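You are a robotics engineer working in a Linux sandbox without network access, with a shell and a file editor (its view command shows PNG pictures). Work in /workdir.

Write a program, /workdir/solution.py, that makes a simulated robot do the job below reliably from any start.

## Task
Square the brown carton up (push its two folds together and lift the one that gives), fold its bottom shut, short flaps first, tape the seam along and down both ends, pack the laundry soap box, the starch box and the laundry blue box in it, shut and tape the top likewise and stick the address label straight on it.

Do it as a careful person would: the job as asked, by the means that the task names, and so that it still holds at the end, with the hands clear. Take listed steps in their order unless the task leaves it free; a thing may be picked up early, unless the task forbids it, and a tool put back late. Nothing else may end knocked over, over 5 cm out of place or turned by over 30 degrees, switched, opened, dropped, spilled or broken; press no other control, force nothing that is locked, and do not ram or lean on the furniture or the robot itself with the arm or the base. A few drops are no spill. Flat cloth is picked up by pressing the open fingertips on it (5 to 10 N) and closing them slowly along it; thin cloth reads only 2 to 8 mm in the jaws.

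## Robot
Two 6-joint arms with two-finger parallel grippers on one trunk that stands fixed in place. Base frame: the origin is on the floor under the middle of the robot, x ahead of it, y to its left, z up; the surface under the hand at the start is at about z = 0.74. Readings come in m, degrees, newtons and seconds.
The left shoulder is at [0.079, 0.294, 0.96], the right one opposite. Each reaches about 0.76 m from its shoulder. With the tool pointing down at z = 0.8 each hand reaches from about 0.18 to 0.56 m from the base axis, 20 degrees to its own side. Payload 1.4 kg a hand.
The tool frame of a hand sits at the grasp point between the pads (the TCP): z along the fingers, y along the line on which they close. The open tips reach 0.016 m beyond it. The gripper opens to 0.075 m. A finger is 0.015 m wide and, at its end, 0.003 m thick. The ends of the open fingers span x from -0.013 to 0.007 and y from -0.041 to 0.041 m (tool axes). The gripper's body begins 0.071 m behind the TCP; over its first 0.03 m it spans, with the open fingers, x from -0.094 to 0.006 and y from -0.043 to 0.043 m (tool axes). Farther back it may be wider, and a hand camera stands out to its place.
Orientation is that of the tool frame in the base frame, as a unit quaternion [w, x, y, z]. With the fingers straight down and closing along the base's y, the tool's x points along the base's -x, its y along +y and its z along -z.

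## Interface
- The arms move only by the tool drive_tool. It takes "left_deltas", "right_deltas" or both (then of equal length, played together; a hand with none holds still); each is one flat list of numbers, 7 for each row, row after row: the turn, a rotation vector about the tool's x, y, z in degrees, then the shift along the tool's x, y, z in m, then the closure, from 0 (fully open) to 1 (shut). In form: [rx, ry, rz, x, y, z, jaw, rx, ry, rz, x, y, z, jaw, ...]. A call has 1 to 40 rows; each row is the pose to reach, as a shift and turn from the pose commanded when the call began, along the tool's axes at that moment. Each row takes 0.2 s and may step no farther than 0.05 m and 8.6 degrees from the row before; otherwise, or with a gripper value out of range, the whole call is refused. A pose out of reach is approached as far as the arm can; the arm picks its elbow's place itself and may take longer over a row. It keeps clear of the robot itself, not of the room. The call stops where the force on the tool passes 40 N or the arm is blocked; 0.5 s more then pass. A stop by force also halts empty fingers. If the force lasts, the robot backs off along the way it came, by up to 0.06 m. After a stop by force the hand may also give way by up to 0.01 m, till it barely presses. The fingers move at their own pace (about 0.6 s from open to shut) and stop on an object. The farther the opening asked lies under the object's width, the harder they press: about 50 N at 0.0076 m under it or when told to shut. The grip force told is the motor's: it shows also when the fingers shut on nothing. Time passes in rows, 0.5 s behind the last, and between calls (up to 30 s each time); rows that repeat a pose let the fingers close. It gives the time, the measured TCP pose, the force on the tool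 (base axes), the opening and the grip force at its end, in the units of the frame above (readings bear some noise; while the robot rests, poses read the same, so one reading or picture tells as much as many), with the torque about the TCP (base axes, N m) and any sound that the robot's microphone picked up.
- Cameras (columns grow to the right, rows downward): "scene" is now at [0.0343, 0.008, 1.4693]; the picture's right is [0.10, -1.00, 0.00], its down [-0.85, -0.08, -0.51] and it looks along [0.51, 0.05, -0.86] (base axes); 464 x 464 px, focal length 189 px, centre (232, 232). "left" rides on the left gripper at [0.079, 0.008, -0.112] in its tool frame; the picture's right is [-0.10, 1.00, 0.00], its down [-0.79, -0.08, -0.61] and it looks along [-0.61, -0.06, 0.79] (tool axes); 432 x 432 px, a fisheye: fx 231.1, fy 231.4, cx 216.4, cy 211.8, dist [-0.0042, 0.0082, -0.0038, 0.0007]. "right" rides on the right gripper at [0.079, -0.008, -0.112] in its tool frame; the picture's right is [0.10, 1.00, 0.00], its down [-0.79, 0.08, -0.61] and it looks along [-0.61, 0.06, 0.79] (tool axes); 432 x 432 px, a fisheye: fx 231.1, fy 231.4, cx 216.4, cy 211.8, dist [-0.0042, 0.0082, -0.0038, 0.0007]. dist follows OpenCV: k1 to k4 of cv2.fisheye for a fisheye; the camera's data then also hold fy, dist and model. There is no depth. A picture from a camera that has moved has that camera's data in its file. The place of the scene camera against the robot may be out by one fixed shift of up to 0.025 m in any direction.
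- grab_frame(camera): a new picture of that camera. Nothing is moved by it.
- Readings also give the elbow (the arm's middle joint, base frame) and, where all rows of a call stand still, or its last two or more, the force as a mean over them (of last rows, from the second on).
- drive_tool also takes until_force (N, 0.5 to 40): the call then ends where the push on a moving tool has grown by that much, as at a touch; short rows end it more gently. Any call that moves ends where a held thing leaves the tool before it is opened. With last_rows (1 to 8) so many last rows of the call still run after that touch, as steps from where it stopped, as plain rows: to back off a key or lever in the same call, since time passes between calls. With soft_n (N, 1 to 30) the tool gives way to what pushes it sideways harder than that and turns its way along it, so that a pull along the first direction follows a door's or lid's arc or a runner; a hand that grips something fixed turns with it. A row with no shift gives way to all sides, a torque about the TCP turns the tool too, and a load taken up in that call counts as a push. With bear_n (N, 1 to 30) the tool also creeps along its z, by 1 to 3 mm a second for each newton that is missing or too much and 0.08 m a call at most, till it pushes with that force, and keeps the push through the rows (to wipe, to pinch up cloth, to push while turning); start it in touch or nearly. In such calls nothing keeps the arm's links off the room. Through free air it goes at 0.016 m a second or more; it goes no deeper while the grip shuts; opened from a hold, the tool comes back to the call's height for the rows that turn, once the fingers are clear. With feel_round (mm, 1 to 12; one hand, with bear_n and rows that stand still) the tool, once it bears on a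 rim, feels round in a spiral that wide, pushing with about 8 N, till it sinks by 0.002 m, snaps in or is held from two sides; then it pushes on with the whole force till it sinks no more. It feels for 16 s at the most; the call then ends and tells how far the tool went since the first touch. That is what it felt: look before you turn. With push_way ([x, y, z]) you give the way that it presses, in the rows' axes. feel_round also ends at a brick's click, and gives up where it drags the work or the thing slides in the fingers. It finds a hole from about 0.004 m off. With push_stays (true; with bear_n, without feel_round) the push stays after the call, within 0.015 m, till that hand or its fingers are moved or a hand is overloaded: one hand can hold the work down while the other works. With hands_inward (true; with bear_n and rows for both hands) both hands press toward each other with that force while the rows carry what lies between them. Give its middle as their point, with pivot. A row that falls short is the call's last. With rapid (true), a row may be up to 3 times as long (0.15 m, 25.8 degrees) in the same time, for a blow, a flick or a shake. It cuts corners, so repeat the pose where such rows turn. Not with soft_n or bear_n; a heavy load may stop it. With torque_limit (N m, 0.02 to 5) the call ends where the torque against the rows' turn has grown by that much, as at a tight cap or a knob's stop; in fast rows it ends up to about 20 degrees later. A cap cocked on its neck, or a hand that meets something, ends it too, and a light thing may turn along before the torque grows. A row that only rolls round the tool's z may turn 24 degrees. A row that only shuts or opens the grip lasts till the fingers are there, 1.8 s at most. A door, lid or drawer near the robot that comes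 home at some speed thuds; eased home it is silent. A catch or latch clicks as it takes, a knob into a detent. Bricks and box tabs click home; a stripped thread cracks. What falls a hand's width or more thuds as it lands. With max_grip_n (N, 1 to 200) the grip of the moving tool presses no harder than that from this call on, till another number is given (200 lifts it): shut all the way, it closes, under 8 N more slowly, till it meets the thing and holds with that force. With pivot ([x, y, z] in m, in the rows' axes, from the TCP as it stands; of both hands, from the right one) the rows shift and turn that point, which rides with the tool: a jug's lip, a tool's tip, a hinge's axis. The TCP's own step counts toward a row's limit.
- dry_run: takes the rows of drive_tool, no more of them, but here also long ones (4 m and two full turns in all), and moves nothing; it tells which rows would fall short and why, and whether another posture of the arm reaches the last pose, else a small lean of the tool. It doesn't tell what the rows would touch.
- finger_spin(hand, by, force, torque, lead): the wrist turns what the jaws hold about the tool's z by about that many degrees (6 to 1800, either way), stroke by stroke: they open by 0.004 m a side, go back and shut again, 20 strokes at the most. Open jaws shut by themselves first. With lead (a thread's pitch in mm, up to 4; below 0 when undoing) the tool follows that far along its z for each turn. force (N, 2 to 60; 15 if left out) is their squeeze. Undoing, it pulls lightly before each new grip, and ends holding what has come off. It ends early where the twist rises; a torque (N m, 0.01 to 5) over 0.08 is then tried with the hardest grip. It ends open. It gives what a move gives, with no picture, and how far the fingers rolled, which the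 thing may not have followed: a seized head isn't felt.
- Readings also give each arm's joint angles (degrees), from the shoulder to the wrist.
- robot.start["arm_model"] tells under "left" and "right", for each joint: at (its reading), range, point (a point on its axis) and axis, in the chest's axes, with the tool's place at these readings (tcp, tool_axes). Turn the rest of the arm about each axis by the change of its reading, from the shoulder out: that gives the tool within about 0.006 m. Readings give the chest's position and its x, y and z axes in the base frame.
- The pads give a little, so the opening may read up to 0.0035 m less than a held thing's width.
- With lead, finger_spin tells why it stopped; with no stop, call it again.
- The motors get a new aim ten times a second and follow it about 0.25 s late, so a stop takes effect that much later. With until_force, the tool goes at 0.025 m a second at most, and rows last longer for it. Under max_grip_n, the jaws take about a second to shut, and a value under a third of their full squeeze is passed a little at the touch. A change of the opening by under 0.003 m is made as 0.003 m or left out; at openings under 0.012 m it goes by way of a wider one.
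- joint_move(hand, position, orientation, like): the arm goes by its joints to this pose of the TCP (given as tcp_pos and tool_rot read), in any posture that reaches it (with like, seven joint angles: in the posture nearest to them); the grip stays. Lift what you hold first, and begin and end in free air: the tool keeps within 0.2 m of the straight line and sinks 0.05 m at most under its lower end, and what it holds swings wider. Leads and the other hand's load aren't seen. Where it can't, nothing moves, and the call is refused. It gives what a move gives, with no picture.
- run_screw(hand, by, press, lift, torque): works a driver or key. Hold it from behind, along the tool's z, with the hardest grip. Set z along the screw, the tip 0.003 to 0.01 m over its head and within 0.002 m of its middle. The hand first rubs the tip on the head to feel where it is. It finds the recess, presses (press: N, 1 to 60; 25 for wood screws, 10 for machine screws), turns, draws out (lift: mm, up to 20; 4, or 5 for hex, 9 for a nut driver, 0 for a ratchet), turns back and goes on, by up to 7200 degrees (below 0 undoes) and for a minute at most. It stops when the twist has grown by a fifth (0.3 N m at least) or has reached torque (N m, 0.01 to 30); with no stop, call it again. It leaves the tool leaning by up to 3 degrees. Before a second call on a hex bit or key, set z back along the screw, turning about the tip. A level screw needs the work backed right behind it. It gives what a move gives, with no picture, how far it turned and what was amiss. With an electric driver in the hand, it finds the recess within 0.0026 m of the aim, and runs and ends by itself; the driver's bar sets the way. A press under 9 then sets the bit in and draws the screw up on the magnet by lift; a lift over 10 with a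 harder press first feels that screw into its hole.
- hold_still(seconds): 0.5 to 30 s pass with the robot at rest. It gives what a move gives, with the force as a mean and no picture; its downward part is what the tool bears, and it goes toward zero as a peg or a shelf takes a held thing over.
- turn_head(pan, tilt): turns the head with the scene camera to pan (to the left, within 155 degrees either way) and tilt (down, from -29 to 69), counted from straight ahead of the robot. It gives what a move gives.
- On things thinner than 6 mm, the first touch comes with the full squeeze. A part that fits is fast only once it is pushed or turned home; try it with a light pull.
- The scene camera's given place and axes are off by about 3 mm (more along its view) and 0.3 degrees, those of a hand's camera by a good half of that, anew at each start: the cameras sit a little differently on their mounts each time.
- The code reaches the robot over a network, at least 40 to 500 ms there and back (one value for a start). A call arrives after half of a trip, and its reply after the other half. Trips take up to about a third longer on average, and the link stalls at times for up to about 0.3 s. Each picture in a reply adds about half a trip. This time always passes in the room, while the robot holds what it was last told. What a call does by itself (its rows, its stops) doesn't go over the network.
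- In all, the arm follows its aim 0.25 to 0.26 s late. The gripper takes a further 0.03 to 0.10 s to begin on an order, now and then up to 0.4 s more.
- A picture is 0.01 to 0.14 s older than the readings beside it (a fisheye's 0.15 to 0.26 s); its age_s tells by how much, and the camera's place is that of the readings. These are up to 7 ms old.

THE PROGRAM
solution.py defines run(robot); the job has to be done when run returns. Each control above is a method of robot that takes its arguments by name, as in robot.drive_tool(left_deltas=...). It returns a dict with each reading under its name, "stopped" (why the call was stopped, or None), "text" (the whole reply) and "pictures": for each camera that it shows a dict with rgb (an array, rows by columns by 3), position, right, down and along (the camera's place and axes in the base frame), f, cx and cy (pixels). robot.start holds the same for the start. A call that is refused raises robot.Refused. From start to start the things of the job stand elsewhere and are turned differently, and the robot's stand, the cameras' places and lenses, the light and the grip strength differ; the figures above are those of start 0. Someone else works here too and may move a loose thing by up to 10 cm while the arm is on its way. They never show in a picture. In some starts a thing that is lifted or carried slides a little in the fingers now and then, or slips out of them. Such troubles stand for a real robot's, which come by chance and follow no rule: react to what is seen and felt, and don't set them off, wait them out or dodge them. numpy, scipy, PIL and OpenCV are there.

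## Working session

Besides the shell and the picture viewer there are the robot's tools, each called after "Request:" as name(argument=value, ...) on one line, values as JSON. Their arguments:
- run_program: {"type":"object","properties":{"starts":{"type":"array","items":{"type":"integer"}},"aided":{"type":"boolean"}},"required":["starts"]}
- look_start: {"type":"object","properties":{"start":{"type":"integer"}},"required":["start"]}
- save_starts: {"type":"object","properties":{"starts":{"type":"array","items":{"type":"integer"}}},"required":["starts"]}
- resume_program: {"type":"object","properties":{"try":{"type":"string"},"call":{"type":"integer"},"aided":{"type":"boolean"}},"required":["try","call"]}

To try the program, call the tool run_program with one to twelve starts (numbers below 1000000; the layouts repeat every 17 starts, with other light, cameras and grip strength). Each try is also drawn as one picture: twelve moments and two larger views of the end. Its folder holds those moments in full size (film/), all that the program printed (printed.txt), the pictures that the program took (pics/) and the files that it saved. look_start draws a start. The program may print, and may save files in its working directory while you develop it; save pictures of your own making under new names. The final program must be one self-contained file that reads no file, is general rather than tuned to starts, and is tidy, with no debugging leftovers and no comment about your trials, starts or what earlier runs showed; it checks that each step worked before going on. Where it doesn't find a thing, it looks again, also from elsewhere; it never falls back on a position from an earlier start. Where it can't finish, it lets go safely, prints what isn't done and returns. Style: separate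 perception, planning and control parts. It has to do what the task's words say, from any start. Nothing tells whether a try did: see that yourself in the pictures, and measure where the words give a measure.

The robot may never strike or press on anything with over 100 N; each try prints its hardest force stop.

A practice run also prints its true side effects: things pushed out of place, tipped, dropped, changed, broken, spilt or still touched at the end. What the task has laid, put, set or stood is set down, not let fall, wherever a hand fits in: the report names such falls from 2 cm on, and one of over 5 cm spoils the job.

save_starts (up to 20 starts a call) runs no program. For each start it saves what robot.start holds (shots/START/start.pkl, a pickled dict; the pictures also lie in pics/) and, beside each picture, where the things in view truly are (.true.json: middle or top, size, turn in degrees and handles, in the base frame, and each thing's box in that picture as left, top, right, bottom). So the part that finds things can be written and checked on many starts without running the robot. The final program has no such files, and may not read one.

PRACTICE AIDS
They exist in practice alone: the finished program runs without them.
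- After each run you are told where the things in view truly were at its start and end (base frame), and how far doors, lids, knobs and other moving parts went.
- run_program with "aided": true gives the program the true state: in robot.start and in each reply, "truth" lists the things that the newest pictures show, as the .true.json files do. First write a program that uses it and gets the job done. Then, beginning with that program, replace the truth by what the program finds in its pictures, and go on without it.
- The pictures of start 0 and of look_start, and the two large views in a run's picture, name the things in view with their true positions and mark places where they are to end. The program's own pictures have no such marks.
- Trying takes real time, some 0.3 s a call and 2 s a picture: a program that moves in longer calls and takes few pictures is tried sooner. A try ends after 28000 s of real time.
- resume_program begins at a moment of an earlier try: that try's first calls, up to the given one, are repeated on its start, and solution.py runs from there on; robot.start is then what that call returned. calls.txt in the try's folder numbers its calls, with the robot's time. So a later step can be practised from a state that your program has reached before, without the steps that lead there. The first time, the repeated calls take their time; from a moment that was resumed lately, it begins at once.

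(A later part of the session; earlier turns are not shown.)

```bash
cd /workdir && cat lib/30_things.py lib/45_scene.py
```

```text
# ============================================================================
# Shapes of the things
# ============================================================================

TABLE_Z = 0.74
BROWN, ORANGE, RED, GREEN, BLUE, WHITE, DARK, TABLETOP = range(8)
CORNERS = np.array(list(product((-1.0, 1.0), repeat=3)))


class Block:
    """An oblong with its middle and axes at `pose`."""

    def __init__(self, pose, size, colour=DARK):
        self.pose, self.size, self.colour = pose, np.asarray(size, float), colour

    def corners(self):
        return self.pose(CORNERS * self.size / 2)


def disc(middle, radius, height, colour, count):
    side = 2 * radius * tan(90 / count)
    return [Block(Pose(middle, rot(Z, 180 * i / count)), (2 * radius, side, height), colour) for i in range(count)]


class Solids:
    """Many blocks, for quick distances and rays."""

    def __init__(self, blocks):
        self.blocks = blocks
        self.p = np.array([block.pose.p for block in blocks])
        self.R = np.array([block.pose.R for block in blocks])
        self.half = np.array([block.size / 2 for block in blocks])

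    def gap(self, balls):
        """Least distance between the blocks and the balls."""
        q = np.abs((balls[:, :3] - self.p[:, None]) @ self.R) - self.half[:, None]
        distance = np.sqrt((np.maximum(q, 0) ** 2).sum(axis=2)) + np.minimum(q.max(axis=2), 0)
        return float((distance - balls[:, 3]).min())

    def cast(self, origin, rays):
        """For each ray, the first block that it meets (or -1), how far off, and the normal of that face."""
        first, depth, normal = np.full(len(rays), -1), np.full(len(rays), 9.0), np.zeros((len(rays), 3))
        for index, (p, R, half) in enumerate(zip(self.p, self.R, self.half)):
            near = np.flatnonzero((rays @ (p - origin)) ** 2 > (p - origin) @ (p - origin) - half @ half)
            start, slope = (origin - p) @ R, 1 / (rays[near] @ R + 1e-12)
            enter, leave = -start * slope - half * np.abs(slope), -start * slope + half * np.abs(slope)
            distance = enter.max(axis=1)
            hit = (distance > 0) & (distance < leave.min(axis=1)) & (distance < depth[near] - 1e-5)
            first[near[hit]], depth[near[hit]], normal[near[hit]] = index, distance[hit], R.T[enter[hit].argmax(axis=1)]
        return first, depth, normal


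class Thing:
    """A thing on the table or in a hand. `values` is its shift and turn from where it was last put."""

    def __init__(self, name, parts, height, symmetry=180):
        self.name, self.own_parts, self.height, self.symmetry = name, parts, height, symmetry
        self.values = np.zeros(6)
        self.found = False
        self.put(Pose((0, 0, TABLE_Z + height)))

    def set(self, values):
        self.values = values

    def put(self, pose, holder=None):
        self.holder = holder
        self.anchor = Pose(pose.p)
        self.attitude = (holder.pose if holder else self.anchor).inv() * pose
        self.set(np.r_[np.zeros(6), self.values[6:]])

    @property
    def local(self):
        return nudge(self.values) * self.attitude

    @property
    def pose(self):
        return (self.holder.pose if self.holder else self.anchor) * self.local

    def parts(self):
        return self.own_parts

    def blocks(self, pose=None):
        pose = pose or self.pose
        return [Block(pose * part.pose, part.size, part.colour) for part in self.parts()]


def packet(name, size, colour):
    band = Block(Pose(size[2] / 2 * Z), (0.97 * size[0], 0.36 * size[1], 0.0002), WHITE)
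    return Thing(name, [Block(Pose(), size, colour), band], size[2] / 2)


HANDLE = Block(Pose((-0.0865, -0.018, 0)), (0.131, 0.02, 0.03), BLUE)
ROLL = vec(0.0385, 0.009, 0.0)
ROLLER = vec(0.141, -0.050, 0.0)
LABEL = Block(Pose((0, -0.026, 0.0378)), (0.076, 0.114, 0.0005), WHITE)


def tape_gun():
    nose = Block(Pose(ROLLER), (0.02, 0.02, 0.052))
    return Thing("tape gun", [HANDLE, nose, *disc(ROLL, 0.0532, 0.05, ORANGE, 8), *disc(ROLL, 0.0364, 0.051, BLUE, 6)], 0.029, 360)


def label_feeder():
    return Thing("label feeder", [Block(Pose((0, 0.004, -0.001)), (0.118, 0.107, 0.073)), LABEL], 0.0375, 360)


def leaflet():
    return Thing("leaflet", [Block(Pose(R=rot(X, -30)), (0.422, 0.001, 0.302), WHITE)], 0.135, 360)


LENGTH, WIDTH, HEIGHT = 0.200, 0.140, 0.096   # between the creases
CARD, FLAP = 0.004, 0.072
BOTTOM, TOP = -1, 1
LEFT, BACK, RIGHT, FRONT = range(4)
SHORT_WALLS, LONG_WALLS = (LEFT, RIGHT), (BACK, FRONT)
FLAPS = list(product((BOTTOM, TOP), range(4)))
SQUARE = 6   # index of the angle by which the carton is opened; the flaps' angles follow it


class Carton(Thing):
    """Its x goes to the left wall, y to the back wall and z to the top. Squared, and with a flap shut, the angle is 90."""

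    def __init__(self):
        super().__init__("carton", None, WIDTH / 2 + CARD)
        self.values = np.r_[np.zeros(6), 2.0, np.zeros(len(FLAPS))]
        self.put(Pose(self.anchor.p, frame(X, Y)))

    @property
    def square(self):
        return self.values[SQUARE]

    @staticmethod
    def slot(end, wall):
        return SQUARE + 1 + FLAPS.index((end, wall))

    def angle(self, end, wall):
        return self.values[self.slot(end, wall)]

    def wall(self, wall):
        """A wall's middle in the carton's frame, with x along it, y to the inside and z to the top; and its length."""
        long_side, short_side = LENGTH * X, WIDTH * heading(180 - self.square)
        along = (short_side, -long_side, -short_side, long_side)[wall]
        middle = ((long_side, short_side, -long_side, -short_side)[wall] + short_side - WIDTH * Y) / 2
        R = frame(Z, along)
        return Pose(middle - CARD / 2 * R[:, 1], R), norm(along)

    def hinge(self, end, wall):
        """A flap's hinge in the carton's frame, with x along it, y to the inside and z the way that the open flap stands."""
        rise = HEIGHT / 2 - (CARD if wall in SHORT_WALLS else 0)
        return self.wall(wall)[0] * Pose(end * rise * Z, np.diag([end, 1.0, end]))

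    def parts(self):
        walls = [self.wall(wall) for wall in range(4)]
        parts = [Block(pose, (length, CARD, HEIGHT - 2 * CARD * (wall in SHORT_WALLS)), BROWN) for wall, (pose, length) in enumerate(walls)]
        for end, wall in FLAPS:
            middle = self.hinge(end, wall) * Pose(R=rot(X, -self.angle(end, wall))) * Pose(FLAP / 2 * Z)
            parts.append(Block(middle, (walls[wall][1] - 0.006, CARD, FLAP), BROWN))
        return parts


RESTING = vec(1, 1, 0, 0, 0, 600)   # how a thing on the table can stray, for each metre of doubt


class Scene:
    """All that is known of the room, kept up to date from pictures."""

    def __init__(self, start):
        self.arms = self.left, self.right = Arm("left"), Arm("right")
        self.mount = Mount()
        self.carton, self.gun, self.feeder, self.leaflet = Carton(), tape_gun(), label_feeder(), leaflet()
        self.boxes = [packet("laundry soap box", (0.085, 0.048, 0.030), GREEN), packet("starch box", (0.075, 0.046, 0.036), RED),
                      packet("laundry blue box", (0.060, 0.042, 0.034), BLUE)]
        self.marks = {self.leaflet: WHITE, self.gun: ORANGE, self.carton: BROWN, self.feeder: WHITE,
                      **{box: box.parts()[0].colour for box in self.boxes}}
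        self.table = None
        self.belief = Belief([self.mount, *self.arms, *self.marks])
        for unknown in (self.mount, *self.arms):
            self.belief.renew(unknown, unknown.SPREAD)
        self.read(start)
        self.lens = {arm: arm.reading.inv() * View(start["pictures"][arm.name]).given for arm in self.arms}
        self.seen_from = {arm: arm.reading for arm in self.arms}

    def read(self, reply):
        for arm in self.arms:
            turn = Rotation.from_quat(np.roll(reply[arm.name + "_tool_rot"], -1)).as_matrix()
            arm.reading, arm.opening = Pose(reply[arm.name + "_tcp_pos"], turn), reply[arm.name + "_opening"]

    def things(self):
        return [thing for thing in self.marks if thing.found]

    def put(self, thing, pose, doubt):
        thing.put(pose)
        thing.found = True
        self.belief.renew(thing, RESTING * doubt + vec(0, 0, 0.0005, 0.1, 0.1, 0))

    def hold(self, thing, arm, spread):
        thing.put(thing.pose, arm)
        self.belief.renew(thing, spread)

    def expect(self, slot, angle, doubt):
        """Tells what an angle of the carton should now be."""
        self.carton.values[slot] = angle
        self.belief.renew(self.carton, [doubt], slot)

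    def bodies(self):
        return np.vstack([arm.body() for arm in self.arms])

    def absorb(self, view, arm=None):
        """Learns from a view of the scene camera or of an arm's camera."""
        if arm is None:
            return self.belief.update(view, self.mount, lambda: self.mount.true(view.given), self.things(), self.bodies)
        arm.reading = view.given * self.lens[arm].inv()
        shift, turn = arm.reading.gap(self.seen_from[arm])
        self.seen_from[arm] = arm.reading
        self.belief.loosen(arm, arm.DRIFT * min(1.5, 0.4 + shift / 0.15 + turn / 40))
        return self.belief.update(view, arm, lambda: arm.pose * self.lens[arm], self.things(), self.bodies)

    def discover(self, view, wanted):
        """Searches a view of the scene camera for the table and the wanted things; returns those that it doesn't show."""
        view.pose = self.mount.true(view.given)
        self.table = self.table or find_table(view)
        if self.table is None:
            return wanted
        pixels = np.moveaxis(np.mgrid[:view.rgb.shape[0]:4, :view.rgb.shape[1]:4][::-1], 0, -1) + 1.5
        behind = view.hidden(view.on_level(pixels, TABLE_Z).reshape(-1, 3), self.bodies()).reshape(pixels.shape[:2])
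        behind = np.kron(behind, np.ones((4, 4), bool))[:view.rgb.shape[0], :view.rgb.shape[1]]
        for thing in wanted:
            thing.found = False
        for thing in (thing for thing in self.marks if thing in wanted):
            taken = paint(view, [block for other in self.things() for block in other.blocks() if thing is not self.carton]) >= 0
            pose = search(view, thing, self.marks[thing], self.table, behind | ndimage.binary_dilation(taken, iterations=2))
            if pose:
                self.put(thing, pose, 0.012)
        seen = self.absorb(view)
        for thing in wanted:
            thing.found = thing.found and seen[thing][1] > 0.3
        return [thing for thing in wanted if not thing.found]
```

```bash
cd /workdir && cat lib/40_perception.py dev.py p1.py
```

```text
# ============================================================================
# Perception
# ============================================================================

def ramp(x, low, high):
    return np.clip((x - low) / (high - low), 0, 1)


def colour_shares(rgb):
    """How well each pixel fits each of the colours, judged against the table's green."""
    light = np.log(cv2.GaussianBlur(rgb, (0, 0), 0.7) + 6)
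    red, blue, bright = light[..., 0] - light[..., 1], light[..., 2] - light[..., 1], light.max(axis=2)
    table = (red < -0.03) & (red > -0.3) & (blue < -0.1) & (blue > -0.4) & (bright > 4.3)
    usual = [np.median(x[table]) for x in (red, blue, bright)] if table.mean() > 0.02 else (-0.12, -0.21, 5.0)
    red, blue, bright = red - usual[0], blue - usual[1], bright - usual[2]
    grey = ramp(np.hypot(red - 0.15, blue - 0.13), 0.17, 0.1)
    return np.array([ramp(red - 0.3 * blue, 0.26, 0.35) * ramp(blue + 0.15 * red, 0.03, -0.04),
                     ramp(blue, -0.35, -0.55) * ramp(red, 0.25, 0.4),
                     ramp(red, 0.3, 0.55) * ramp(blue + 0.15 * red, -0.04, 0.04),
                     ramp(red, -0.02, -0.12) * ramp(blue, -0.02, -0.09),
                     ramp(blue - 0.5 * red, 0.15, 0.35) * ramp(blue, 0.12, 0.25),
                     np.maximum(grey * ramp(bright, -0.25, 0.0), ramp(bright, 0.15, 0.3) * ramp(red + blue, 0.03, 0.1) * ramp(red, 0.35, 0.25)),
                     ramp(bright, -0.25, -0.55) * ramp(np.hypot(red - 0.1, blue - 0.2), 0.26, 0.18),
                     ramp(np.abs(red), 0.09, 0.05) * ramp(np.abs(blue), 0.11, 0.06) * ramp(np.abs(bright + 0.1), 0.55, 0.35)], np.float32)


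class View:
    """A picture with its camera. `pose` is the camera's place as best known."""

    def __init__(self, picture):
        self.rgb = np.asarray(picture["rgb"], np.float32)
        axes = np.column_stack([picture["right"], picture["down"], picture["along"]])
        self.given = self.pose = Pose(picture["position"], Rotation.from_matrix(axes).as_matrix())
        self.focal = vec(picture["f"], picture.get("fy", picture["f"]))
        self.centre = vec(picture["cx"], picture["cy"]) - 0.5
        self.dist = np.asarray(picture["dist"], float) if picture.get("model") == "fisheye" else None
        self.shares = colour_shares(self.rgb)
        self.size = vec(*self.rgb.shape[1::-1])

    def _bent(self, angle):
        return angle * (1 + sum(k * angle ** (2 * i + 2) for i, k in enumerate(self.dist)))

    def project(self, points):
        q = (points - self.pose.p) @ self.pose.R
        if self.dist is None:
            return q[..., :2] / np.maximum(q[..., 2:], 1e-3) * self.focal + self.centre
        radius = np.maximum(np.linalg.norm(q[..., :2], axis=-1, keepdims=True), 1e-9)
        return q[..., :2] / radius * self._bent(np.arctan2(radius, q[..., 2:])) * self.focal + self.centre

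    def rays(self, pixels):
        q = (pixels - self.centre) / self.focal
        radius = np.maximum(np.linalg.norm(q, axis=-1, keepdims=True), 1e-9)
        angle = np.arctan(radius) if self.dist is None else 2 * radius - self._bent(radius)
        return np.concatenate([q / radius * np.sin(angle), np.cos(angle)], axis=-1) @ self.pose.R.T

    def on_level(self, pixels, z):
        rays = self.rays(pixels)
        return self.pose.p + rays * (z - self.pose.p[2]) / np.minimum(rays[..., 2:], -0.05)

    def shows(self, pixels):
        inside = np.all((pixels > 4) & (pixels < self.size - 5), axis=-1)
        return inside & (self.dist is None or np.linalg.norm(pixels - self.centre, axis=-1) < 0.53 * self.size[0])

    def hidden(self, points, balls):
        """Which points lie behind the balls."""
        sight, to_ball = points - self.pose.p, balls[:, :3] - self.pose.p
        ahead = np.linalg.norm(to_ball, axis=1) > balls[:, 3] + 0.045
        along = np.clip(sight @ to_ball.T / (sight ** 2).sum(axis=1, keepdims=True), 0, 1)
        miss = along ** 2 * (sight ** 2).sum(axis=1, keepdims=True) - 2 * along * (sight @ to_ball.T) + (to_ball ** 2).sum(axis=1)
        return np.any((miss < (balls[:, 3] + 0.003) ** 2) & ahead, axis=1)


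def sample(image, pixels):
    flat = pixels.reshape(len(pixels), -1, 2).astype(np.float32)
    values = cv2.remap(image, flat[..., 0], flat[..., 1], cv2.INTER_LINEAR, borderMode=cv2.BORDER_REPLICATE)
    return values.reshape(pixels.shape[:-1] + image.shape[2:])


EDGES = np.array([(a, b) for a in CORNERS for b in CORNERS if (b - a).sum() == 2 and (b >= a).all()])


class Outline:
    """Points on the edges of the things that a view should show, with the normals toward their outside."""

    def __init__(self, view, things, balls):
        owned = [(index, block) for index, thing in enumerate(things) for block in thing.blocks()]
        solids = Solids([block for _, block in owned])
        lengths = solids.half @ (EDGES[:, 1] - EDGES[:, 0]).T
        pitch = 5 * np.maximum(np.linalg.norm(solids.p - view.pose.p, axis=1), 0.2) / view.focal[0]
        counts = np.where(lengths > 0.007, np.ceil(lengths / pitch[:, None]), 0).astype(int).ravel()
        edge = np.repeat(np.arange(len(counts)), counts)
        place = (np.arange(len(edge)) - np.repeat(np.cumsum(counts) - counts, counts) + 0.5) / counts[edge]
        start, stop = EDGES[edge % len(EDGES)].transpose(1, 0, 2)
        block, local = edge // len(EDGES), start + place[:, None] * (stop - start)
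        points = self.world(solids, block, local)
        pixels = view.project(points)
        tangent = view.project(self.world(solids, block, local + 0.001 * (stop - start) / lengths.ravel()[edge, None])) - pixels
        depth = np.linalg.norm(points - view.pose.p, axis=1)
        stretch = np.linalg.norm(tangent, axis=1)
        normal = tangent[:, ::-1] * (1, -1) / (stretch[:, None] + 1e-9)
        keep = view.shows(pixels) & (stretch * depth > 0.0003 * view.focal[0])
        keep[keep] = ~view.hidden(points[keep], balls)
        edge, block, local, pixels, normal, depth = (x[keep] for x in (edge, block, local, pixels, normal, depth))

        def beside(offset):
            first, distance, face = solids.cast(view.pose.p, view.rays(pixels + offset * normal))
            return np.r_[[b.colour for b in solids.blocks], -1][first], distance, face, first

        near = [beside(-0.03), beside(0.03)]
        flip = (near[1][1] < near[0][1] - 0.002) | ((near[1][3] == block) & (near[0][3] != block))
        normal[flip] *= -1
        inner, outer, far_inner, far_outer = beside(-0.03), beside(0.03), beside(-2.0), beside(2.0)
        border = inner[0] != outer[0]
        step = outer[1] > inner[1] + 0.006
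        crease = np.abs((inner[2] * outer[2]).sum(axis=1)) < 0.8
        narrow = (far_outer[0] != outer[0]) | (far_inner[0] != inner[0])
        keep = (inner[3] == block) & (np.abs(inner[1] - depth) < 0.002) & (border | ((step | crease) & ~narrow))
        self.things, self.owner = things, np.array([index for index, _ in owned])[block[keep]]
        self.block, self.local, self.pixels, self.normal = block[keep], local[keep], pixels[keep], normal[keep]
        self.colour, self.border = inner[0][keep], border[keep]
        self.noise = np.hypot(0.5, 0.0008 * view.focal[0] / depth[keep])
        self.weight = np.bincount(edge[keep], minlength=1)[edge[keep]] ** -0.6 * np.where(self.border, 1.0, 0.5)

    @staticmethod
    def world(solids, block, local):
        return solids.p[block] + np.einsum("nij,nj->ni", solids.R[block], local * solids.half[block])

    def points(self, blocks):
        return self.world(Solids([block for group in blocks for block in group]), self.block, self.local)

    def candidates(self, view, reach, count=5):
        """Offsets along the normals at which the picture has fitting edges, and how well they fit."""
        offsets = np.arange(-reach - 3.0, reach + 3.1)
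        line = self.pixels[:, None] + offsets[:, None] * self.normal[:, None]
        tangent = (self.normal[:, ::-1] * (1, -1))[:, None]
        rgb = sum(sample(view.rgb, line + side * tangent) for side in (-2, -1, 0, 1, 2)) / 5
        share = np.zeros(line.shape[:2])
        for colour in np.unique(self.colour):
            image = view.shares[colour] if colour != BROWN else np.maximum(view.shares[BROWN], 0.35 * view.shares[DARK])
            share[self.colour == colour] = sample(image, line[self.colour == colour])
        slope = np.linalg.norm(rgb[:, 2:] - rgb[:, :-2], axis=-1)
        before, at, after = slope[:, 1:-3], slope[:, 2:-2], slope[:, 3:-1]
        contrast = ramp(at / (30 + np.linalg.norm(rgb[:, 3:-3], axis=-1)), 0.02, 0.12)
        inside, outside = np.maximum(share[:, :-6], share[:, 1:-5]), np.minimum(share[:, 6:], share[:, 5:-1])
        other = np.where(self.border[:, None], 1.03 - outside, 0.03 + np.maximum(share[:, 6:], share[:, 5:-1]))
        quality = ((at > before) & (at >= after)) * contrast * (0.02 + inside) * other
        where = offsets[3:-3] + 0.5 * (after - before) / np.maximum(2 * at - before - after, 1e-6) * (quality > 0)
        best = np.argsort(-quality * np.exp(-0.5 * (where / reach) ** 2), axis=1)[:, :count]
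        return np.take_along_axis(where, best, 1), np.take_along_axis(quality, best, 1)


def match_edges(outline, where, quality, slopes, start, tries):
    """The likeliest unit-normal z for which the outline, shifted by slopes @ (z - start), lies on the candidates.

    Returns z, how surely each point is matched, and the score.
    """
    spread = np.linalg.norm(slopes, axis=1)
    z = np.vstack([start, np.random.default_rng(0).normal(size=(20 * (tries - 1), len(start)))])
    for blur in (0.5, 0.3, 0.18, 0.1, 0.05, 0.02, 0.0, 0.0, 0.0)[0 if tries > 1 else 4:]:
        width = np.hypot(outline.noise, blur * spread)
        miss = where - ((z - start) @ slopes.T)[..., None]
        likely = quality * np.exp(-0.5 * (miss / (1.3 * width[:, None])) ** 2)
        total = likely.sum(axis=2) + 0.08
        score = np.log(total / 0.08) @ outline.weight - 0.5 * (z ** 2).sum(axis=1)
        best = np.union1d([0], np.argsort(-score)[:tries - 1])
        z, likely, total, score = z[best], likely[best], total[best], score[best]
        trust = likely * (outline.weight / width ** 2 / total)[..., None]
        pull = (trust * (where + (slopes @ start)[:, None])).sum(axis=2) @ slopes
        stiffness = (slopes.T * trust.sum(axis=2)[:, None]) @ slopes + np.eye(len(start))
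        z = np.linalg.solve(stiffness, pull[..., None])[..., 0]
    best = np.argmax(score)
    return z[best], 1 - 0.08 / total[best], stiffness[best]


class Mount:
    """How the scene camera truly stands against its data."""

    SPREAD = vec(0.013, 0.013, 0.013, 0.4, 0.4, 0.4)

    def __init__(self):
        self.values = np.zeros(6)

    def set(self, values):
        self.values = values

    def true(self, given):
        return Pose(given.p + self.values[:3], from_rotvec(self.values[3:]) @ given.R)


class Belief:
    """One Kalman filter over the errors of the cameras and arms and the places of all things."""

    def __init__(self, unknowns):
        self.unknowns = unknowns
        stops = np.cumsum([len(unknown.values) for unknown in unknowns])
        self.slots = [np.arange(stop - len(unknown.values), stop) for unknown, stop in zip(unknowns, stops)]
        self.cov = np.zeros((stops[-1], stops[-1]))

    def slots_of(self, unknown):
        return self.slots[self.unknowns.index(unknown)]

    def loosen(self, unknown, spread, first=0):
        slots = self.slots_of(unknown)[first:first + len(spread)]
        self.cov[slots, slots] += np.square(spread)

    def renew(self, unknown, spread, first=0):
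        slots = self.slots_of(unknown)[first:first + len(spread)]
        self.cov[slots], self.cov[:, slots] = 0, 0
        self.loosen(unknown, spread, first)

    def spread(self, unknown):
        return np.sqrt(np.diag(self.cov)[self.slots_of(unknown)])

    def _values(self):
        return np.concatenate([unknown.values for unknown in self.unknowns])

    def _set(self, values):
        for unknown, slots in zip(self.unknowns, self.slots):
            unknown.set(values[slots])

    def _slopes(self, view, outline, carrier, camera):
        """Pixels by which each point of the outline moves along its normal for a unit of each unknown."""
        blocks = [thing.blocks() for thing in outline.things]
        slopes = np.zeros((len(outline.pixels), len(self.cov)))
        for unknown, slots in zip(self.unknowns, self.slots):
            moved = [unknown in (thing, thing.holder) and np.any(outline.owner == index) for index, thing in enumerate(outline.things)]
            values = unknown.values
            for slot in slots[np.diag(self.cov)[slots] > 0] if unknown is carrier or any(moved) else ():
                unknown.set(values + 1e-3 * (step := math.sqrt(self.cov[slot, slot])) * (slots == slot))
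                view.pose = camera()
                points = outline.points([thing.blocks() if go else old for thing, go, old in zip(outline.things, moved, blocks)])
                slopes[:, slot] = ((view.project(points) - outline.pixels) * outline.normal).sum(axis=1) / (1e-3 * step)
            unknown.set(values)
        view.pose = camera()
        return slopes

    def update(self, view, carrier, camera, things, balls):
        """Fits the things' edges to a view. Returns for each thing how much of its border is in view and the share found."""
        prior = self._values()
        power, axes = np.linalg.eigh(self.cov)
        root = axes[:, power > 1e-13] * np.sqrt(power[power > 1e-13])
        z = np.zeros(root.shape[1])
        for attempt in range(5):
            view.pose = camera()
            outline = Outline(view, things, balls())
            if len(outline.pixels) < 8:
                self._set(prior)
                return {thing: (0, 0.0) for thing in things}
            slopes = self._slopes(view, outline, carrier, camera) @ root
            spread = np.percentile(np.linalg.norm(slopes, axis=1), 97)
            tries = 10 if attempt < 2 and spread > 1.5 else 1
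            where, quality = outline.candidates(view, int(np.clip(3 * spread if tries > 1 else 0, 6, 70)))
            before, (z, matched, stiffness) = z, match_edges(outline, where, quality, slopes, z, tries)
            self._set(prior + root @ z)
            if np.abs(slopes @ (z - before)).max() < 1.5:
                break
        self.cov = root @ np.linalg.solve(stiffness, root.T)
        view.pose, view.outline, view.matched = camera(), outline, matched
        borders = [outline.border & (outline.owner == index) for index in range(len(things))]
        return {thing: (int(border.sum()), float(matched[border].sum() / max(border.sum(), 1))) for thing, border in zip(things, borders)}


def find_table(view):
    """The table top as a block, or None."""
    green = cv2.morphologyEx(np.uint8(view.shares[TABLETOP] > 0.5), cv2.MORPH_OPEN, np.ones((5, 5)))
    labels, count = ndimage.label(green)
    sizes = np.bincount(labels.ravel())[1:]
    if count == 0 or sizes.max() < 3000:
        return None
    pixels = np.argwhere(np.isin(labels, 1 + np.flatnonzero(sizes > 0.2 * sizes.max())))[:, ::-1]
    middle, size, yaw = cv2.minAreaRect(np.float32(view.on_level(pixels, TABLE_Z)[:, :2]))
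    return Block(Pose((*middle, TABLE_Z - 0.05), rot(Z, yaw)), (size[0] - 0.012, size[1] - 0.012, 0.1), TABLETOP)


def paint(view, blocks):
    """The colour that the blocks give each pixel of a view without a fisheye, or -1."""
    canvas = np.full(view.rgb.shape[:2], -1, np.int16)
    for block in blocks:
        cv2.fillConvexPoly(canvas, cv2.convexHull(np.int32(view.project(block.corners()) * 16)), block.colour, shift=4)
    return canvas


def search(view, thing, colour, table, covered):
    """The pose on the table at which the thing's colours fit the view best, outside of the pixels `covered`; or None."""
    pixels = np.moveaxis(np.mgrid[:view.rgb.shape[0], :view.rgb.shape[1]][::-1], 0, -1)
    level = np.mean([block.pose.p[2] for block in thing.blocks()])
    on_table = np.all(np.abs(table.pose.inv()(view.on_level(pixels, level))[..., :2]) < table.size[:2] / 2 + 0.03, axis=-1)
    labels, count = ndimage.label(cv2.morphologyEx(np.uint8((view.shares[colour] > 0.5) & on_table & ~covered), cv2.MORPH_CLOSE, np.ones((5, 5))))
    sizes = np.bincount(labels.ravel())[1:]
    evidence = np.pad((view.shares - 0.3 * (1 + view.shares[TABLETOP])) * ~covered, ((0, 0), (20, 20), (20, 20))).astype(np.float32)
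    best, best_score, start = None, 0.0, thing.pose
    key = start.inv()(np.mean([block.pose.p for block in thing.blocks() if block.colour == colour], axis=0))
    for blob in np.argsort(-sizes)[:3]:
        seed = view.on_level(pixels[labels == blob + 1].mean(axis=0), start(key)[2])
        for yaw in np.arange(-thing.symmetry / 2, thing.symmetry / 2, 10):
            pose = tool_at(seed, rot(Z, yaw) @ start.R, key)
            canvas = paint(view, thing.blocks(pose))
            left, top, width, height = cv2.boundingRect(np.uint8(canvas >= 0))
            patch = canvas[top:top + height, left:left + width]
            if width == 0:
                continue
            fit = sum(cv2.matchTemplate(evidence[c, top:top + height + 40, left:left + width + 40], np.float32(patch == c), cv2.TM_CCORR)
                      for c in np.unique(patch[patch >= 0]))
            _, score, _, shift = cv2.minMaxLoc(fit)
            if score > max(best_score, 0.04 * np.sum(patch >= 0)):
                best, best_score = tool_at(view.on_level(view.project(seed) + shift - 20, seed[2]), pose.R, key), score
    return best
import glob,pickle,time,sys,os,json
for f in sorted(glob.glob('/workdir/lib/[0-8]*.py')): exec(compile(open(f).read(),f,'exec'))
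np.set_printoptions(precision=3,suppress=True,linewidth=200)
def overlay(view,s=2):
    im=cv2.resize(np.uint8(view.rgb),None,fx=s,fy=s,interpolation=cv2.INTER_CUBIC); o=getattr(view,'outline',None)
    if o is not None:
        px=view.project(o.points([t.blocks() for t in o.things]))
        for p,m,b in zip(px,view.matched,o.border):
            cv2.circle(im,tuple(int(v*16) for v in (p+0.5)*s-0.5),16,((0,255,255) if b else (255,255,0)) if m>0.5 else (255,0,0) if b else (255,0,255),-1,cv2.LINE_AA,4)
    return im
def save(name,rgb): cv2.imwrite('/workdir/v/'+name+'.png',np.ascontiguousarray(rgb[...,::-1]))
def grid(ims,cols):
    H=max(i.shape[0] for i in ims);W=max(i.shape[1] for i in ims)
    ims=[np.pad(i,((0,H-i.shape[0]),(0,W-i.shape[1]),(0,0))) for i in ims]
    while len(ims)%cols: ims.append(ims[0]*0)
    return np.vstack([np.hstack(ims[i:i+cols]) for i in range(0,len(ims),cols)])
NAMES={'blue tape gun':'tape gun','brown carton':'carton'}
def errors(S,truth):
    out={}
    for t in truth:
        for th in S.things():
            if th.name==NAMES.get(t['name'],t['name']):
                p=th.pose*th.wall(FRONT)[0] if th is S.carton else th.pose
                out[th.name]=np.r_[(p.p-t['centre'])*1000,wrap(yaw_of(p.x)-t['yaw'],th.symmetry)]
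    return out
from dev import *
ims=[]
def rel(S,truth):
    E=errors(S,truth); E.pop('leaflet',0); m=np.median(list(E.values()),0)*[1,1,0,0]
    return ' '.join(f'{k.split()[-2:][0][:4]}{(v-m)[[0,1,3]].round().astype(int)}' for k,v in E.items())
for s in map(int,sys.argv[1:]):
    fs=sorted(glob.glob(f'runs/060_start{s}/k/*.pkl')); P=[pickle.load(open(f,'rb')) for f in fs]
    S=Scene(dict(P[1]['reading'],pictures={'left':P[1],'right':P[2]}))
    truth={t['name']:t for p in P for t in p['truth']}.values(); sup=[]
    for f,p in zip(fs,P):
        t=time.time(); S.read(p['reading']); v=View(p); cam=f[:-4].split('_')[-1]
        if p is P[0]: print(s,'missing',[t.name for t in S.discover(v,list(S.marks))],rel(S,truth))
        else:
            r=S.absorb(v,{'left':S.left,'right':S.right}.get(cam)); sup+=[(round(q,2),k.name[-8:],f[-12:-4]) for k,(n,q) in r.items() if n>25]
        if len(sys.argv)<3: ims.append(overlay(v,1.5))
    print('      ',rel(S,truth),sorted(sup)[:2])
if ims: save('a',grid([ims[i] for i in (0,4,5,7)],2))
```

```bash
cd /workdir && cat src/20_control.py src/30_planning.py src/dev.py fake.py mk.sh lq.sh lg.sh go.sh
```

```text
# ============================================================================
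# Control
# ============================================================================

ROW_TIME, MAX_ROWS = 0.2, 40
FULL_OPENING = 0.075
OPEN, SHUT = 0.0, 1.0


class StepFailed(Exception):
    pass


def jaw_for(opening):
    return float(np.clip(1 - opening / FULL_OPENING, 0, 1))


class Arms:
    """Moves the hands through poses of the base frame and keeps the newest readings."""

    def __init__(self, robot):
        self.robot = robot
        self.reading = robot.start
        self.error = {hand: ArmError(hand) for hand in HANDS}
        self.aim = {hand: self.read_pose(hand) for hand in HANDS}
        self.jaw = {hand: SHUT if self.reading[hand + "_grip_force"] > 5 else jaw_for(self.opening(hand)) for hand in HANDS}

    def read_pose(self, hand):
        return Pose.from_quaternion(self.reading[hand + "_tcp_pos"], self.reading[hand + "_tool_rot"])

    def pose(self, hand):
        """Where the hand stands."""
        return self.error[hand].true(self.read_pose(hand))

    def goal(self, hand):
        """Where the hand was last sent."""
        return self.error[hand].true(self.aim[hand])

    def rest(self, hand):
        """In free air: counts further moves from where the hand has come to rest."""
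        self.aim[hand] = self.read_pose(hand)

    def force(self, hand):
        return np.array(self.reading[hand + "_force"])

    def opening(self, hand):
        return self.reading[hand + "_opening"]

    def joints(self, hand):
        return np.delete(self.reading[hand + "_joint angles"], 2)

    def play(self, rows, **options):
        """Plays rows {hand: [(pose, jaw), ...]}; returns why it was stopped, or None."""
        count = len(next(iter(rows.values())))
        for first in range(0, count, MAX_ROWS):
            deltas = {}
            for hand, steps in rows.items():
                back = self.aim[hand].inv()
                flat = []
                for pose, jaw in steps[first:first + MAX_ROWS]:
                    step = back * pose
                    flat += [*rotvec(step.R), *step.p, jaw]
                deltas[hand + "_deltas"] = [round(float(v), 5) for v in flat]
            self.reading = self.robot.drive_tool(**deltas, **options)
            stopped = self.reading["stopped"] or ("out of reach" if "out of reach" in self.reading["text"] else None)
            for hand, steps in rows.items():
                self.aim[hand], self.jaw[hand] = steps[first:first + MAX_ROWS][-1]
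                if stopped or "bear_n" in options or "soft_n" in options:
                    self.aim[hand] = self.read_pose(hand)
            if stopped:
                return stopped
        return None

    def follow(self, paths, speed=0.15, spin=40.0, **options):
        """Moves hands together along {hand: [pose or (pose, jaw), ...]}, in straight pieces."""
        rows = {hand: [] for hand in paths}
        at = {hand: (self.aim[hand], self.jaw[hand]) for hand in paths}
        for stops in zip(*paths.values()):
            goals = {hand: stop if isinstance(stop, tuple) else (stop, at[hand][1]) for hand, stop in zip(paths, stops)}
            goals = {hand: (self.error[hand].read(pose), jaw) for hand, (pose, jaw) in goals.items()}
            gaps = np.array([at[hand][0].gap(goals[hand][0]) for hand in paths]).max(axis=0)
            count = max(1, int(np.ceil(max(gaps[0] / speed, gaps[1] / spin) / ROW_TIME - 1e-6)))
            for hand in paths:
                (a, jaw_a), (b, jaw_b) = at[hand], goals[hand]
                rows[hand] += [(a.toward(b, t), jaw_a + t * (jaw_b - jaw_a)) for t in np.arange(1, count + 1) / count]
            at = goals
        return self.play(rows, **options)

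    def move(self, hand, *stops, **options):
        return self.follow({hand: list(stops)}, **options)

    def shift(self, hand, d, **options):
        return self.move(hand, self.goal(hand).shifted(d), **options)

    def grip(self, hand, jaw, **options):
        return self.play({hand: [(self.aim[hand], jaw)]}, **options)

    def balls(self, hand):
        return arm_balls(hand, solve_arm(hand, self.pose(hand))[0], hand_balls(self.opening(hand)))

    def travel(self, hand, pose, blocks, jaw=None, load=None, speed=0.22):
        """Takes a hand to a pose through free air, clear of the blocks and of the other arm."""
        jaw = self.jaw[hand] if jaw is None else jaw
        on_tool = np.vstack([hand_balls(self.opening(hand)), hand_balls(FULL_OPENING * (1 - jaw)) if load is None else load])
        other = self.balls(HANDS[hand == "left"])
        (start, _), (goal, margin) = solve_arm(hand, self.goal(hand)), solve_arm(hand, pose)
        way = margin > 0 and find_way(start, goal, lambda joints: clearance(arm_balls(hand, joints, on_tool), blocks, other))
        if not way:
            raise StepFailed(f"the {hand} hand finds no clear way")
        postures = np.vstack([joint_line(a, b, 2.0)[1:] for a, b in zip(way, way[1:])])
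        poses = [self.goal(hand)] + [arm_links(hand, joints)[1] for joints in postures]
        steps = np.array([a.gap(b) for a, b in zip(poses, poses[1:])])
        elapsed = np.r_[0, np.cumsum(np.maximum(steps[:, 0] / speed, steps[:, 1] / 38.0))]
        progress = np.linspace(0, 1, 2 + int(elapsed[-1] / ROW_TIME))[1:]
        places = np.interp(progress * elapsed[-1], elapsed, np.arange(len(poses)))
        rows = [poses[min(int(at), len(poses) - 2)].toward(poses[min(int(at) + 1, len(poses) - 1)], at - min(int(at), len(poses) - 2)) for at in places]
        rows = [(self.error[hand].read(row), self.jaw[hand] + t * (jaw - self.jaw[hand])) for row, t in zip(rows, progress)]
        if self.play({hand: rows}):
            raise StepFailed(f"the {hand} hand was stopped on its way")

    def wait(self, seconds):
        self.reading = self.robot.hold_still(seconds=seconds)

    def look(self, camera):
        return View(self.robot.grab_frame(camera=camera)["pictures"][camera])


# ============================================================================
# Planning
# ============================================================================

def hand_balls(opening):
    """Balls (x, y, z, radius in tool axes) that cover a hand; those of the fingertips come first."""
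    balls = []
    for z, back, thickness in ((0.0145, -0.007, 0.003), (0.002, -0.018, 0.006), (-0.011, -0.03, 0.009), (-0.024, -0.043, 0.013),
                               (-0.037, -0.057, 0.017), (-0.049, -0.076, 0.021), (-0.061, -0.094, 0.024)):
        for x in np.linspace(0.008 - thickness / 2, back + thickness / 2, 2 + int(-back / 0.024)):
            balls += [(x, side * (opening + thickness) / 2, z, thickness / 2 + 0.001) for side in (-1, 1)]
    balls += [(x, y, -0.083, 0.014) for x in np.linspace(-0.082, -0.006, 4) for y in np.linspace(-0.032, 0.032, 4)]
    balls += [(-0.078, 0, -0.1, 0.018)] + [(-0.042, 0, z, 0.031) for z in np.linspace(-0.11, -0.19, 4)]
    balls += [(x, 0, -0.12, 0.010) for x in (0.0, 0.02, 0.04, 0.06)] + [(0.086, 0, -0.121, 0.024)]
    return np.array(balls)


def carried(pose, balls):
    return np.column_stack([pose(balls[:, :3]), balls[:, 3]])


def arm_balls(hand, joints, on_tool):
    """Balls that cover an arm, with the balls `on_tool` riding on its tool."""
    (shoulder, elbow, knuckle, wrist), tool = arm_links(hand, joints)
    across = np.cross(Z, heading(-SIDE[hand] * joints[0]))
    crank = elbow + 0.06 * rot(across, FOREARM_CRANK - 90) @ unit(knuckle - elbow)
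    outward = np.cross(unit(wrist - knuckle), across)
    links = [np.linspace([*(shoulder + elbow) / 2, 0.05], [*elbow, 0.07], 3), np.linspace([*crank, 0.06], [*knuckle, 0.048], 7),
             [[*wrist + 0.072 * outward, 0.055], [*wrist + 0.04 * outward, 0.045], [*(wrist + knuckle) / 2 + 0.04 * outward, 0.045]]]
    return np.vstack([carried(tool, on_tool), *links])


def clearance(balls, blocks=(), others=None):
    """Least gap between the balls and the blocks or other balls."""
    gaps = [np.min(block.distance(balls[:, :3]) - balls[:, 3]) for block in blocks]
    if others is not None:
        gaps.append(np.min(cdist(balls[:, :3], others[:, :3]) - balls[:, 3:] - others[:, 3]))
    return float(min(gaps, default=1.0))


def joint_line(a, b, step=4.0):
    return np.linspace(a, b, 2 + int(np.abs(b - a).max() / step))


def find_way(start, goal, gap_at, wanted=0.03):
    """Joint postures from start to goal that keep `wanted` clear, or as clear as the ends are."""
    ends = [(start, gap_at(start)), (goal, gap_at(goal))]

    def clear(a, b):
        line = joint_line(a, b)
        for joints in line[np.argsort(np.abs(np.linspace(-1, 1, len(line))))]:
            needed = min([wanted] + [gap - 0.003 + 0.001 * np.abs(joints - end).max() for end, gap in ends])
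            if gap_at(joints) < needed:
                return False
        return True

    if clear(start, goal):
        return [start, goal]
    random = np.random.default_rng(0)
    trees = [[[start]], [[goal]]]
    for attempt in range(400):
        own, other = trees[attempt % 2], trees[1 - attempt % 2]
        branch = own[random.integers(len(own))]
        toward = (other[0][0] - branch[-1]) * random.uniform(0, 0.6)
        via = branch[-1] + toward + random.normal(vec(0, -10, -8, 0, 0, 0), min(8 + attempt / 6, 30))
        via = np.clip(via, JOINT_LOW + 5, JOINT_HIGH - 5)
        if not clear(branch[-1], via):
            continue
        own.append(branch + [via])
        nearest = min(other, key=lambda way: np.abs(way[-1] - via).max())
        for rest in (other[0], nearest):
            if clear(via, rest[-1]):
                way = own[-1] + rest[::-1]
                return way[::-1] if attempt % 2 else way
    return None


# ---- development only ----
import pickle, time, os, sys, io, base64, zlib
np.set_printoptions(precision=4, suppress=True, linewidth=200)
class _P(pickle.Pickler):
    def persistent_id(self, o):
        if isinstance(o, Spy): return '@robot'
        if isinstance(o, type) and globals().get(o.__name__) is o and o.__module__ == Pose.__module__: return o.__name__
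def freeze(o):
    b = io.BytesIO(); _P(b, 2).dump(o); return zlib.compress(b.getvalue())
def thaw(b, robot=None):
    u = pickle.Unpickler(io.BytesIO(zlib.decompress(b))); u.persistent_load = lambda n: robot if n == '@robot' else globals()[n]
    return u.load()
class Spy:
    def __init__(self, robot):
        self.r = robot; self.start = robot.start; self.Refused = robot.Refused; self.n = BASE_CALL; self.arms = None; self.keep = {}
        self.truth = {}; self.note(robot.start); self.f = open('log.txt', 'w'); self.last = robot.start
        os.makedirs('k', exist_ok=True); os.makedirs('s', exist_ok=True)
    def note(self, rep):
        for t in rep.get('truth', []) or []: self.truth[t['name']] = t
        if rep.get('truth'): self.seen = {t['name']: t for t in rep['truth']}
    def attach(self):
        A = self.arms = Arms(self)
        if SAVED: A.aim, A.jaw, self.keep = thaw(base64.b64decode(SAVED), self)
        return A
    def dump(self):
        if self.arms: open(f's/{self.n}', 'wb').write(freeze((self.arms.aim, self.arms.jaw, self.keep)))
    def __getattr__(self, name):
        def call(**kw):
            self.dump()
            self.n += 1
            rep = getattr(self.r, name)(**kw)
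            self.note(rep)
            opts = {k: (len(v) // 7 if k.endswith('deltas') else v) for k, v in kw.items()}
            line = f"{self.n} {name} {opts} t={rep.get('time_s')} stop={rep.get('stopped')}"
            for h in HANDS:
                if h + '_tcp_pos' in rep and (h + '_deltas' in kw or kw.get('hand') == h or name == 'hold_still'):
                    line += f"\n     {h[0].upper()} p={rep[h+'_tcp_pos']} F={rep[h+'_force']} o={rep[h+'_opening']}"
            known = ('time_s', 'left_', 'right_', 'chest', 'head pan', 'left joints allow', 'right joints allow', 'taken')
            extra = [l for l in rep.get('text', '').split('\n') if not l.startswith(known)]
            if extra: line += '\n     !! ' + ' | '.join(extra)
            self.f.write(line + '\n'); self.f.flush()
            if name == 'grab_frame':
                c = kw['camera']
                pic = dict(rep['pictures'][c]); pic['truth'] = rep.get('truth'); pic['reading'] = {k: v for k, v in self.last.items() if k not in ('pictures', 'truth', 'text')}
                pickle.dump(pic, open(f'k/{self.n:03d}_{c}.pkl', 'wb'))
                cv2.imwrite(f'k/{self.n:03d}_{c}.png', np.asarray(pic['rgb'])[..., ::-1])
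            elif 'time_s' in rep: self.last = rep
            return rep
        return call
    def say(self, *a):
        s = ' '.join(str(x) for x in a); self.f.write('# ' + s + '\n'); self.f.flush()
    def angles(self):
        return ' '.join(f"{''.join(w[0] for w in n.split()[2:])}={t['now']:.0f}" for n, t in sorted(self.truth.items()) if 'now' in t)
    def fine(self):
        return ' '.join(f"{''.join(w[0] for w in n.split()[2:])}={t['now']:.1f}" for n, t in sorted(self.truth.items()) if 'now' in t)
    def where(self, name='brown carton'):
        t = self.truth.get(name, {}); return f"{t.get('centre')} yaw={t.get('yaw')} tilt={t.get('tilt')}"
def run(robot):
    S = Spy(robot); A = S.attach()
    try: main(S, A, S.keep)
    finally: S.dump()
"""kinematic dry run of solution.py: fake.py RUN CALL"""
import sys,glob,pickle,os,runpy,traceback,numpy as np
run,call=sys.argv[1],int(sys.argv[2])
fs=[f for f in sorted(glob.glob(f'/workdir/runs/{run}/k/*.pkl')) if int(os.path.basename(f)[:3])<=call]
pic=pickle.load(open(fs[-1],'rb')); truth={}
for f in fs:
    for t in pickle.load(open(f,'rb')).get('truth') or []: truth[t['name']]=t
os.makedirs('/tmp/fake',exist_ok=True); os.chdir('/tmp/fake')
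G=runpy.run_path('/workdir/solution.py'); Pose=G['Pose']
class R:
    class Refused(Exception): pass
    def __init__(s):
        s.start=dict(pic['reading'],truth=list(truth.values()),pictures={},text='',stopped=None); s.now=dict(s.start); s.n=0
        s.aim={h:Pose.from_quaternion(s.now[h+'_tcp_pos'],s.now[h+'_tool_rot']) for h in G['HANDS']}
    def drive_tool(s,**k):
        s.n+=1
        for h in G['HANDS']:
            if h+'_deltas' in k:
                rows=np.reshape(k[h+'_deltas'],(-1,7)); P=[s.aim[h]*Pose(r[3:6],G['from_rotvec'](r[:3])) for r in rows]
                m=G['reach_margin'](h,*P)
                if m<3: print('  call',s.n,h,'margin',round(m,1),G['solve_arm'](h,min(P,key=lambda p:G['reach_margin'](h,p)))[0].round())
                for a,b in zip([s.aim[h]]+P,P):
                    d=a.gap(b)
                    if d[0]>0.05 or d[1]>8.6: print('  call',s.n,'row too long',d)
                s.aim[h]=P[-1]; s.now[h+'_tcp_pos']=list(P[-1].p); s.now[h+'_tool_rot']=P[-1].quaternion(); s.now[h+'_opening']=max(0.075*(1-rows[-1,6]),0.003)
        return dict(s.now)
    def hold_still(s,**k): return dict(s.now)
    def turn_head(s,**k): return dict(s.now)
    def grab_frame(s,camera): return dict(s.now,pictures={camera:pic})
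try: G['run'](R())
except Exception: print(''.join(traceback.format_exc().splitlines(True)[-7:])[:900])
if len(sys.argv)>3: os.system("grep '^#' log.txt | cut -c1-200")
#!/bin/bash
# mk.sh exp.py [run call]: library + dev layer + experiment
cd /workdir
{ cat $(ls src/[0-8]*.py | sort); echo; echo "BASE_CALL=${3:-0}"
if [ -n "$2" ] && [ -f runs/$2/s/$3 ]; then echo "SAVED='$(base64 -w0 runs/$2/s/$3)'"; else echo "SAVED=None"; [ -n "$2" ] && echo "no saved state" >&2; fi
cat src/dev.py exp/common.py "$1"; } > solution.py; python3 -m py_compile solution.py
#!/bin/bash
cd /workdir; R=${1:-$(ls -d /workdir/runs/* | tail -1)}; sed 's/np.float64//g; s/np.int64//g' $R/log.txt | awk '/^[0-9]/{n=$1} /^#/{print n,$0} /!!/&&!/heard: rip *$/&&!/!! stopped/{print n,substr($0,5,170)}' | sed 's/  */ /g; s/\[ /[/g; s/, / /g' | cut -c1-${W:-200}; tail -n 3 $R/printed.txt | cut -c1-200
#!/bin/bash
# lg.sh [run] : compact log of newest run
R=${1:-$(ls -d /workdir/runs/* | tail -1)}; echo $R
grep -v "grab_frame\|!! stopped" $R/log.txt | sed -e "s/'position.*} t=/} t=/; s/_deltas//g; s/drive_tool //; s/stop=None//; s/the force on the tool changed.*/touch/; s/['{}]//g; s/, / /g" | awk '/^     /{sub(/^ +/," "); printf "%s",$0; next}{printf "\n%s",$0}END{print ""}' | cut -c1-${W:-260}
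tail -n 12 $R/printed.txt | cut -c1-300
#!/bin/bash
# go.sh exp RUN CALL [v]
cd /workdir; ./mk.sh exp/$1.py $2 $3 && python3 fake.py $2 $3 $4
```

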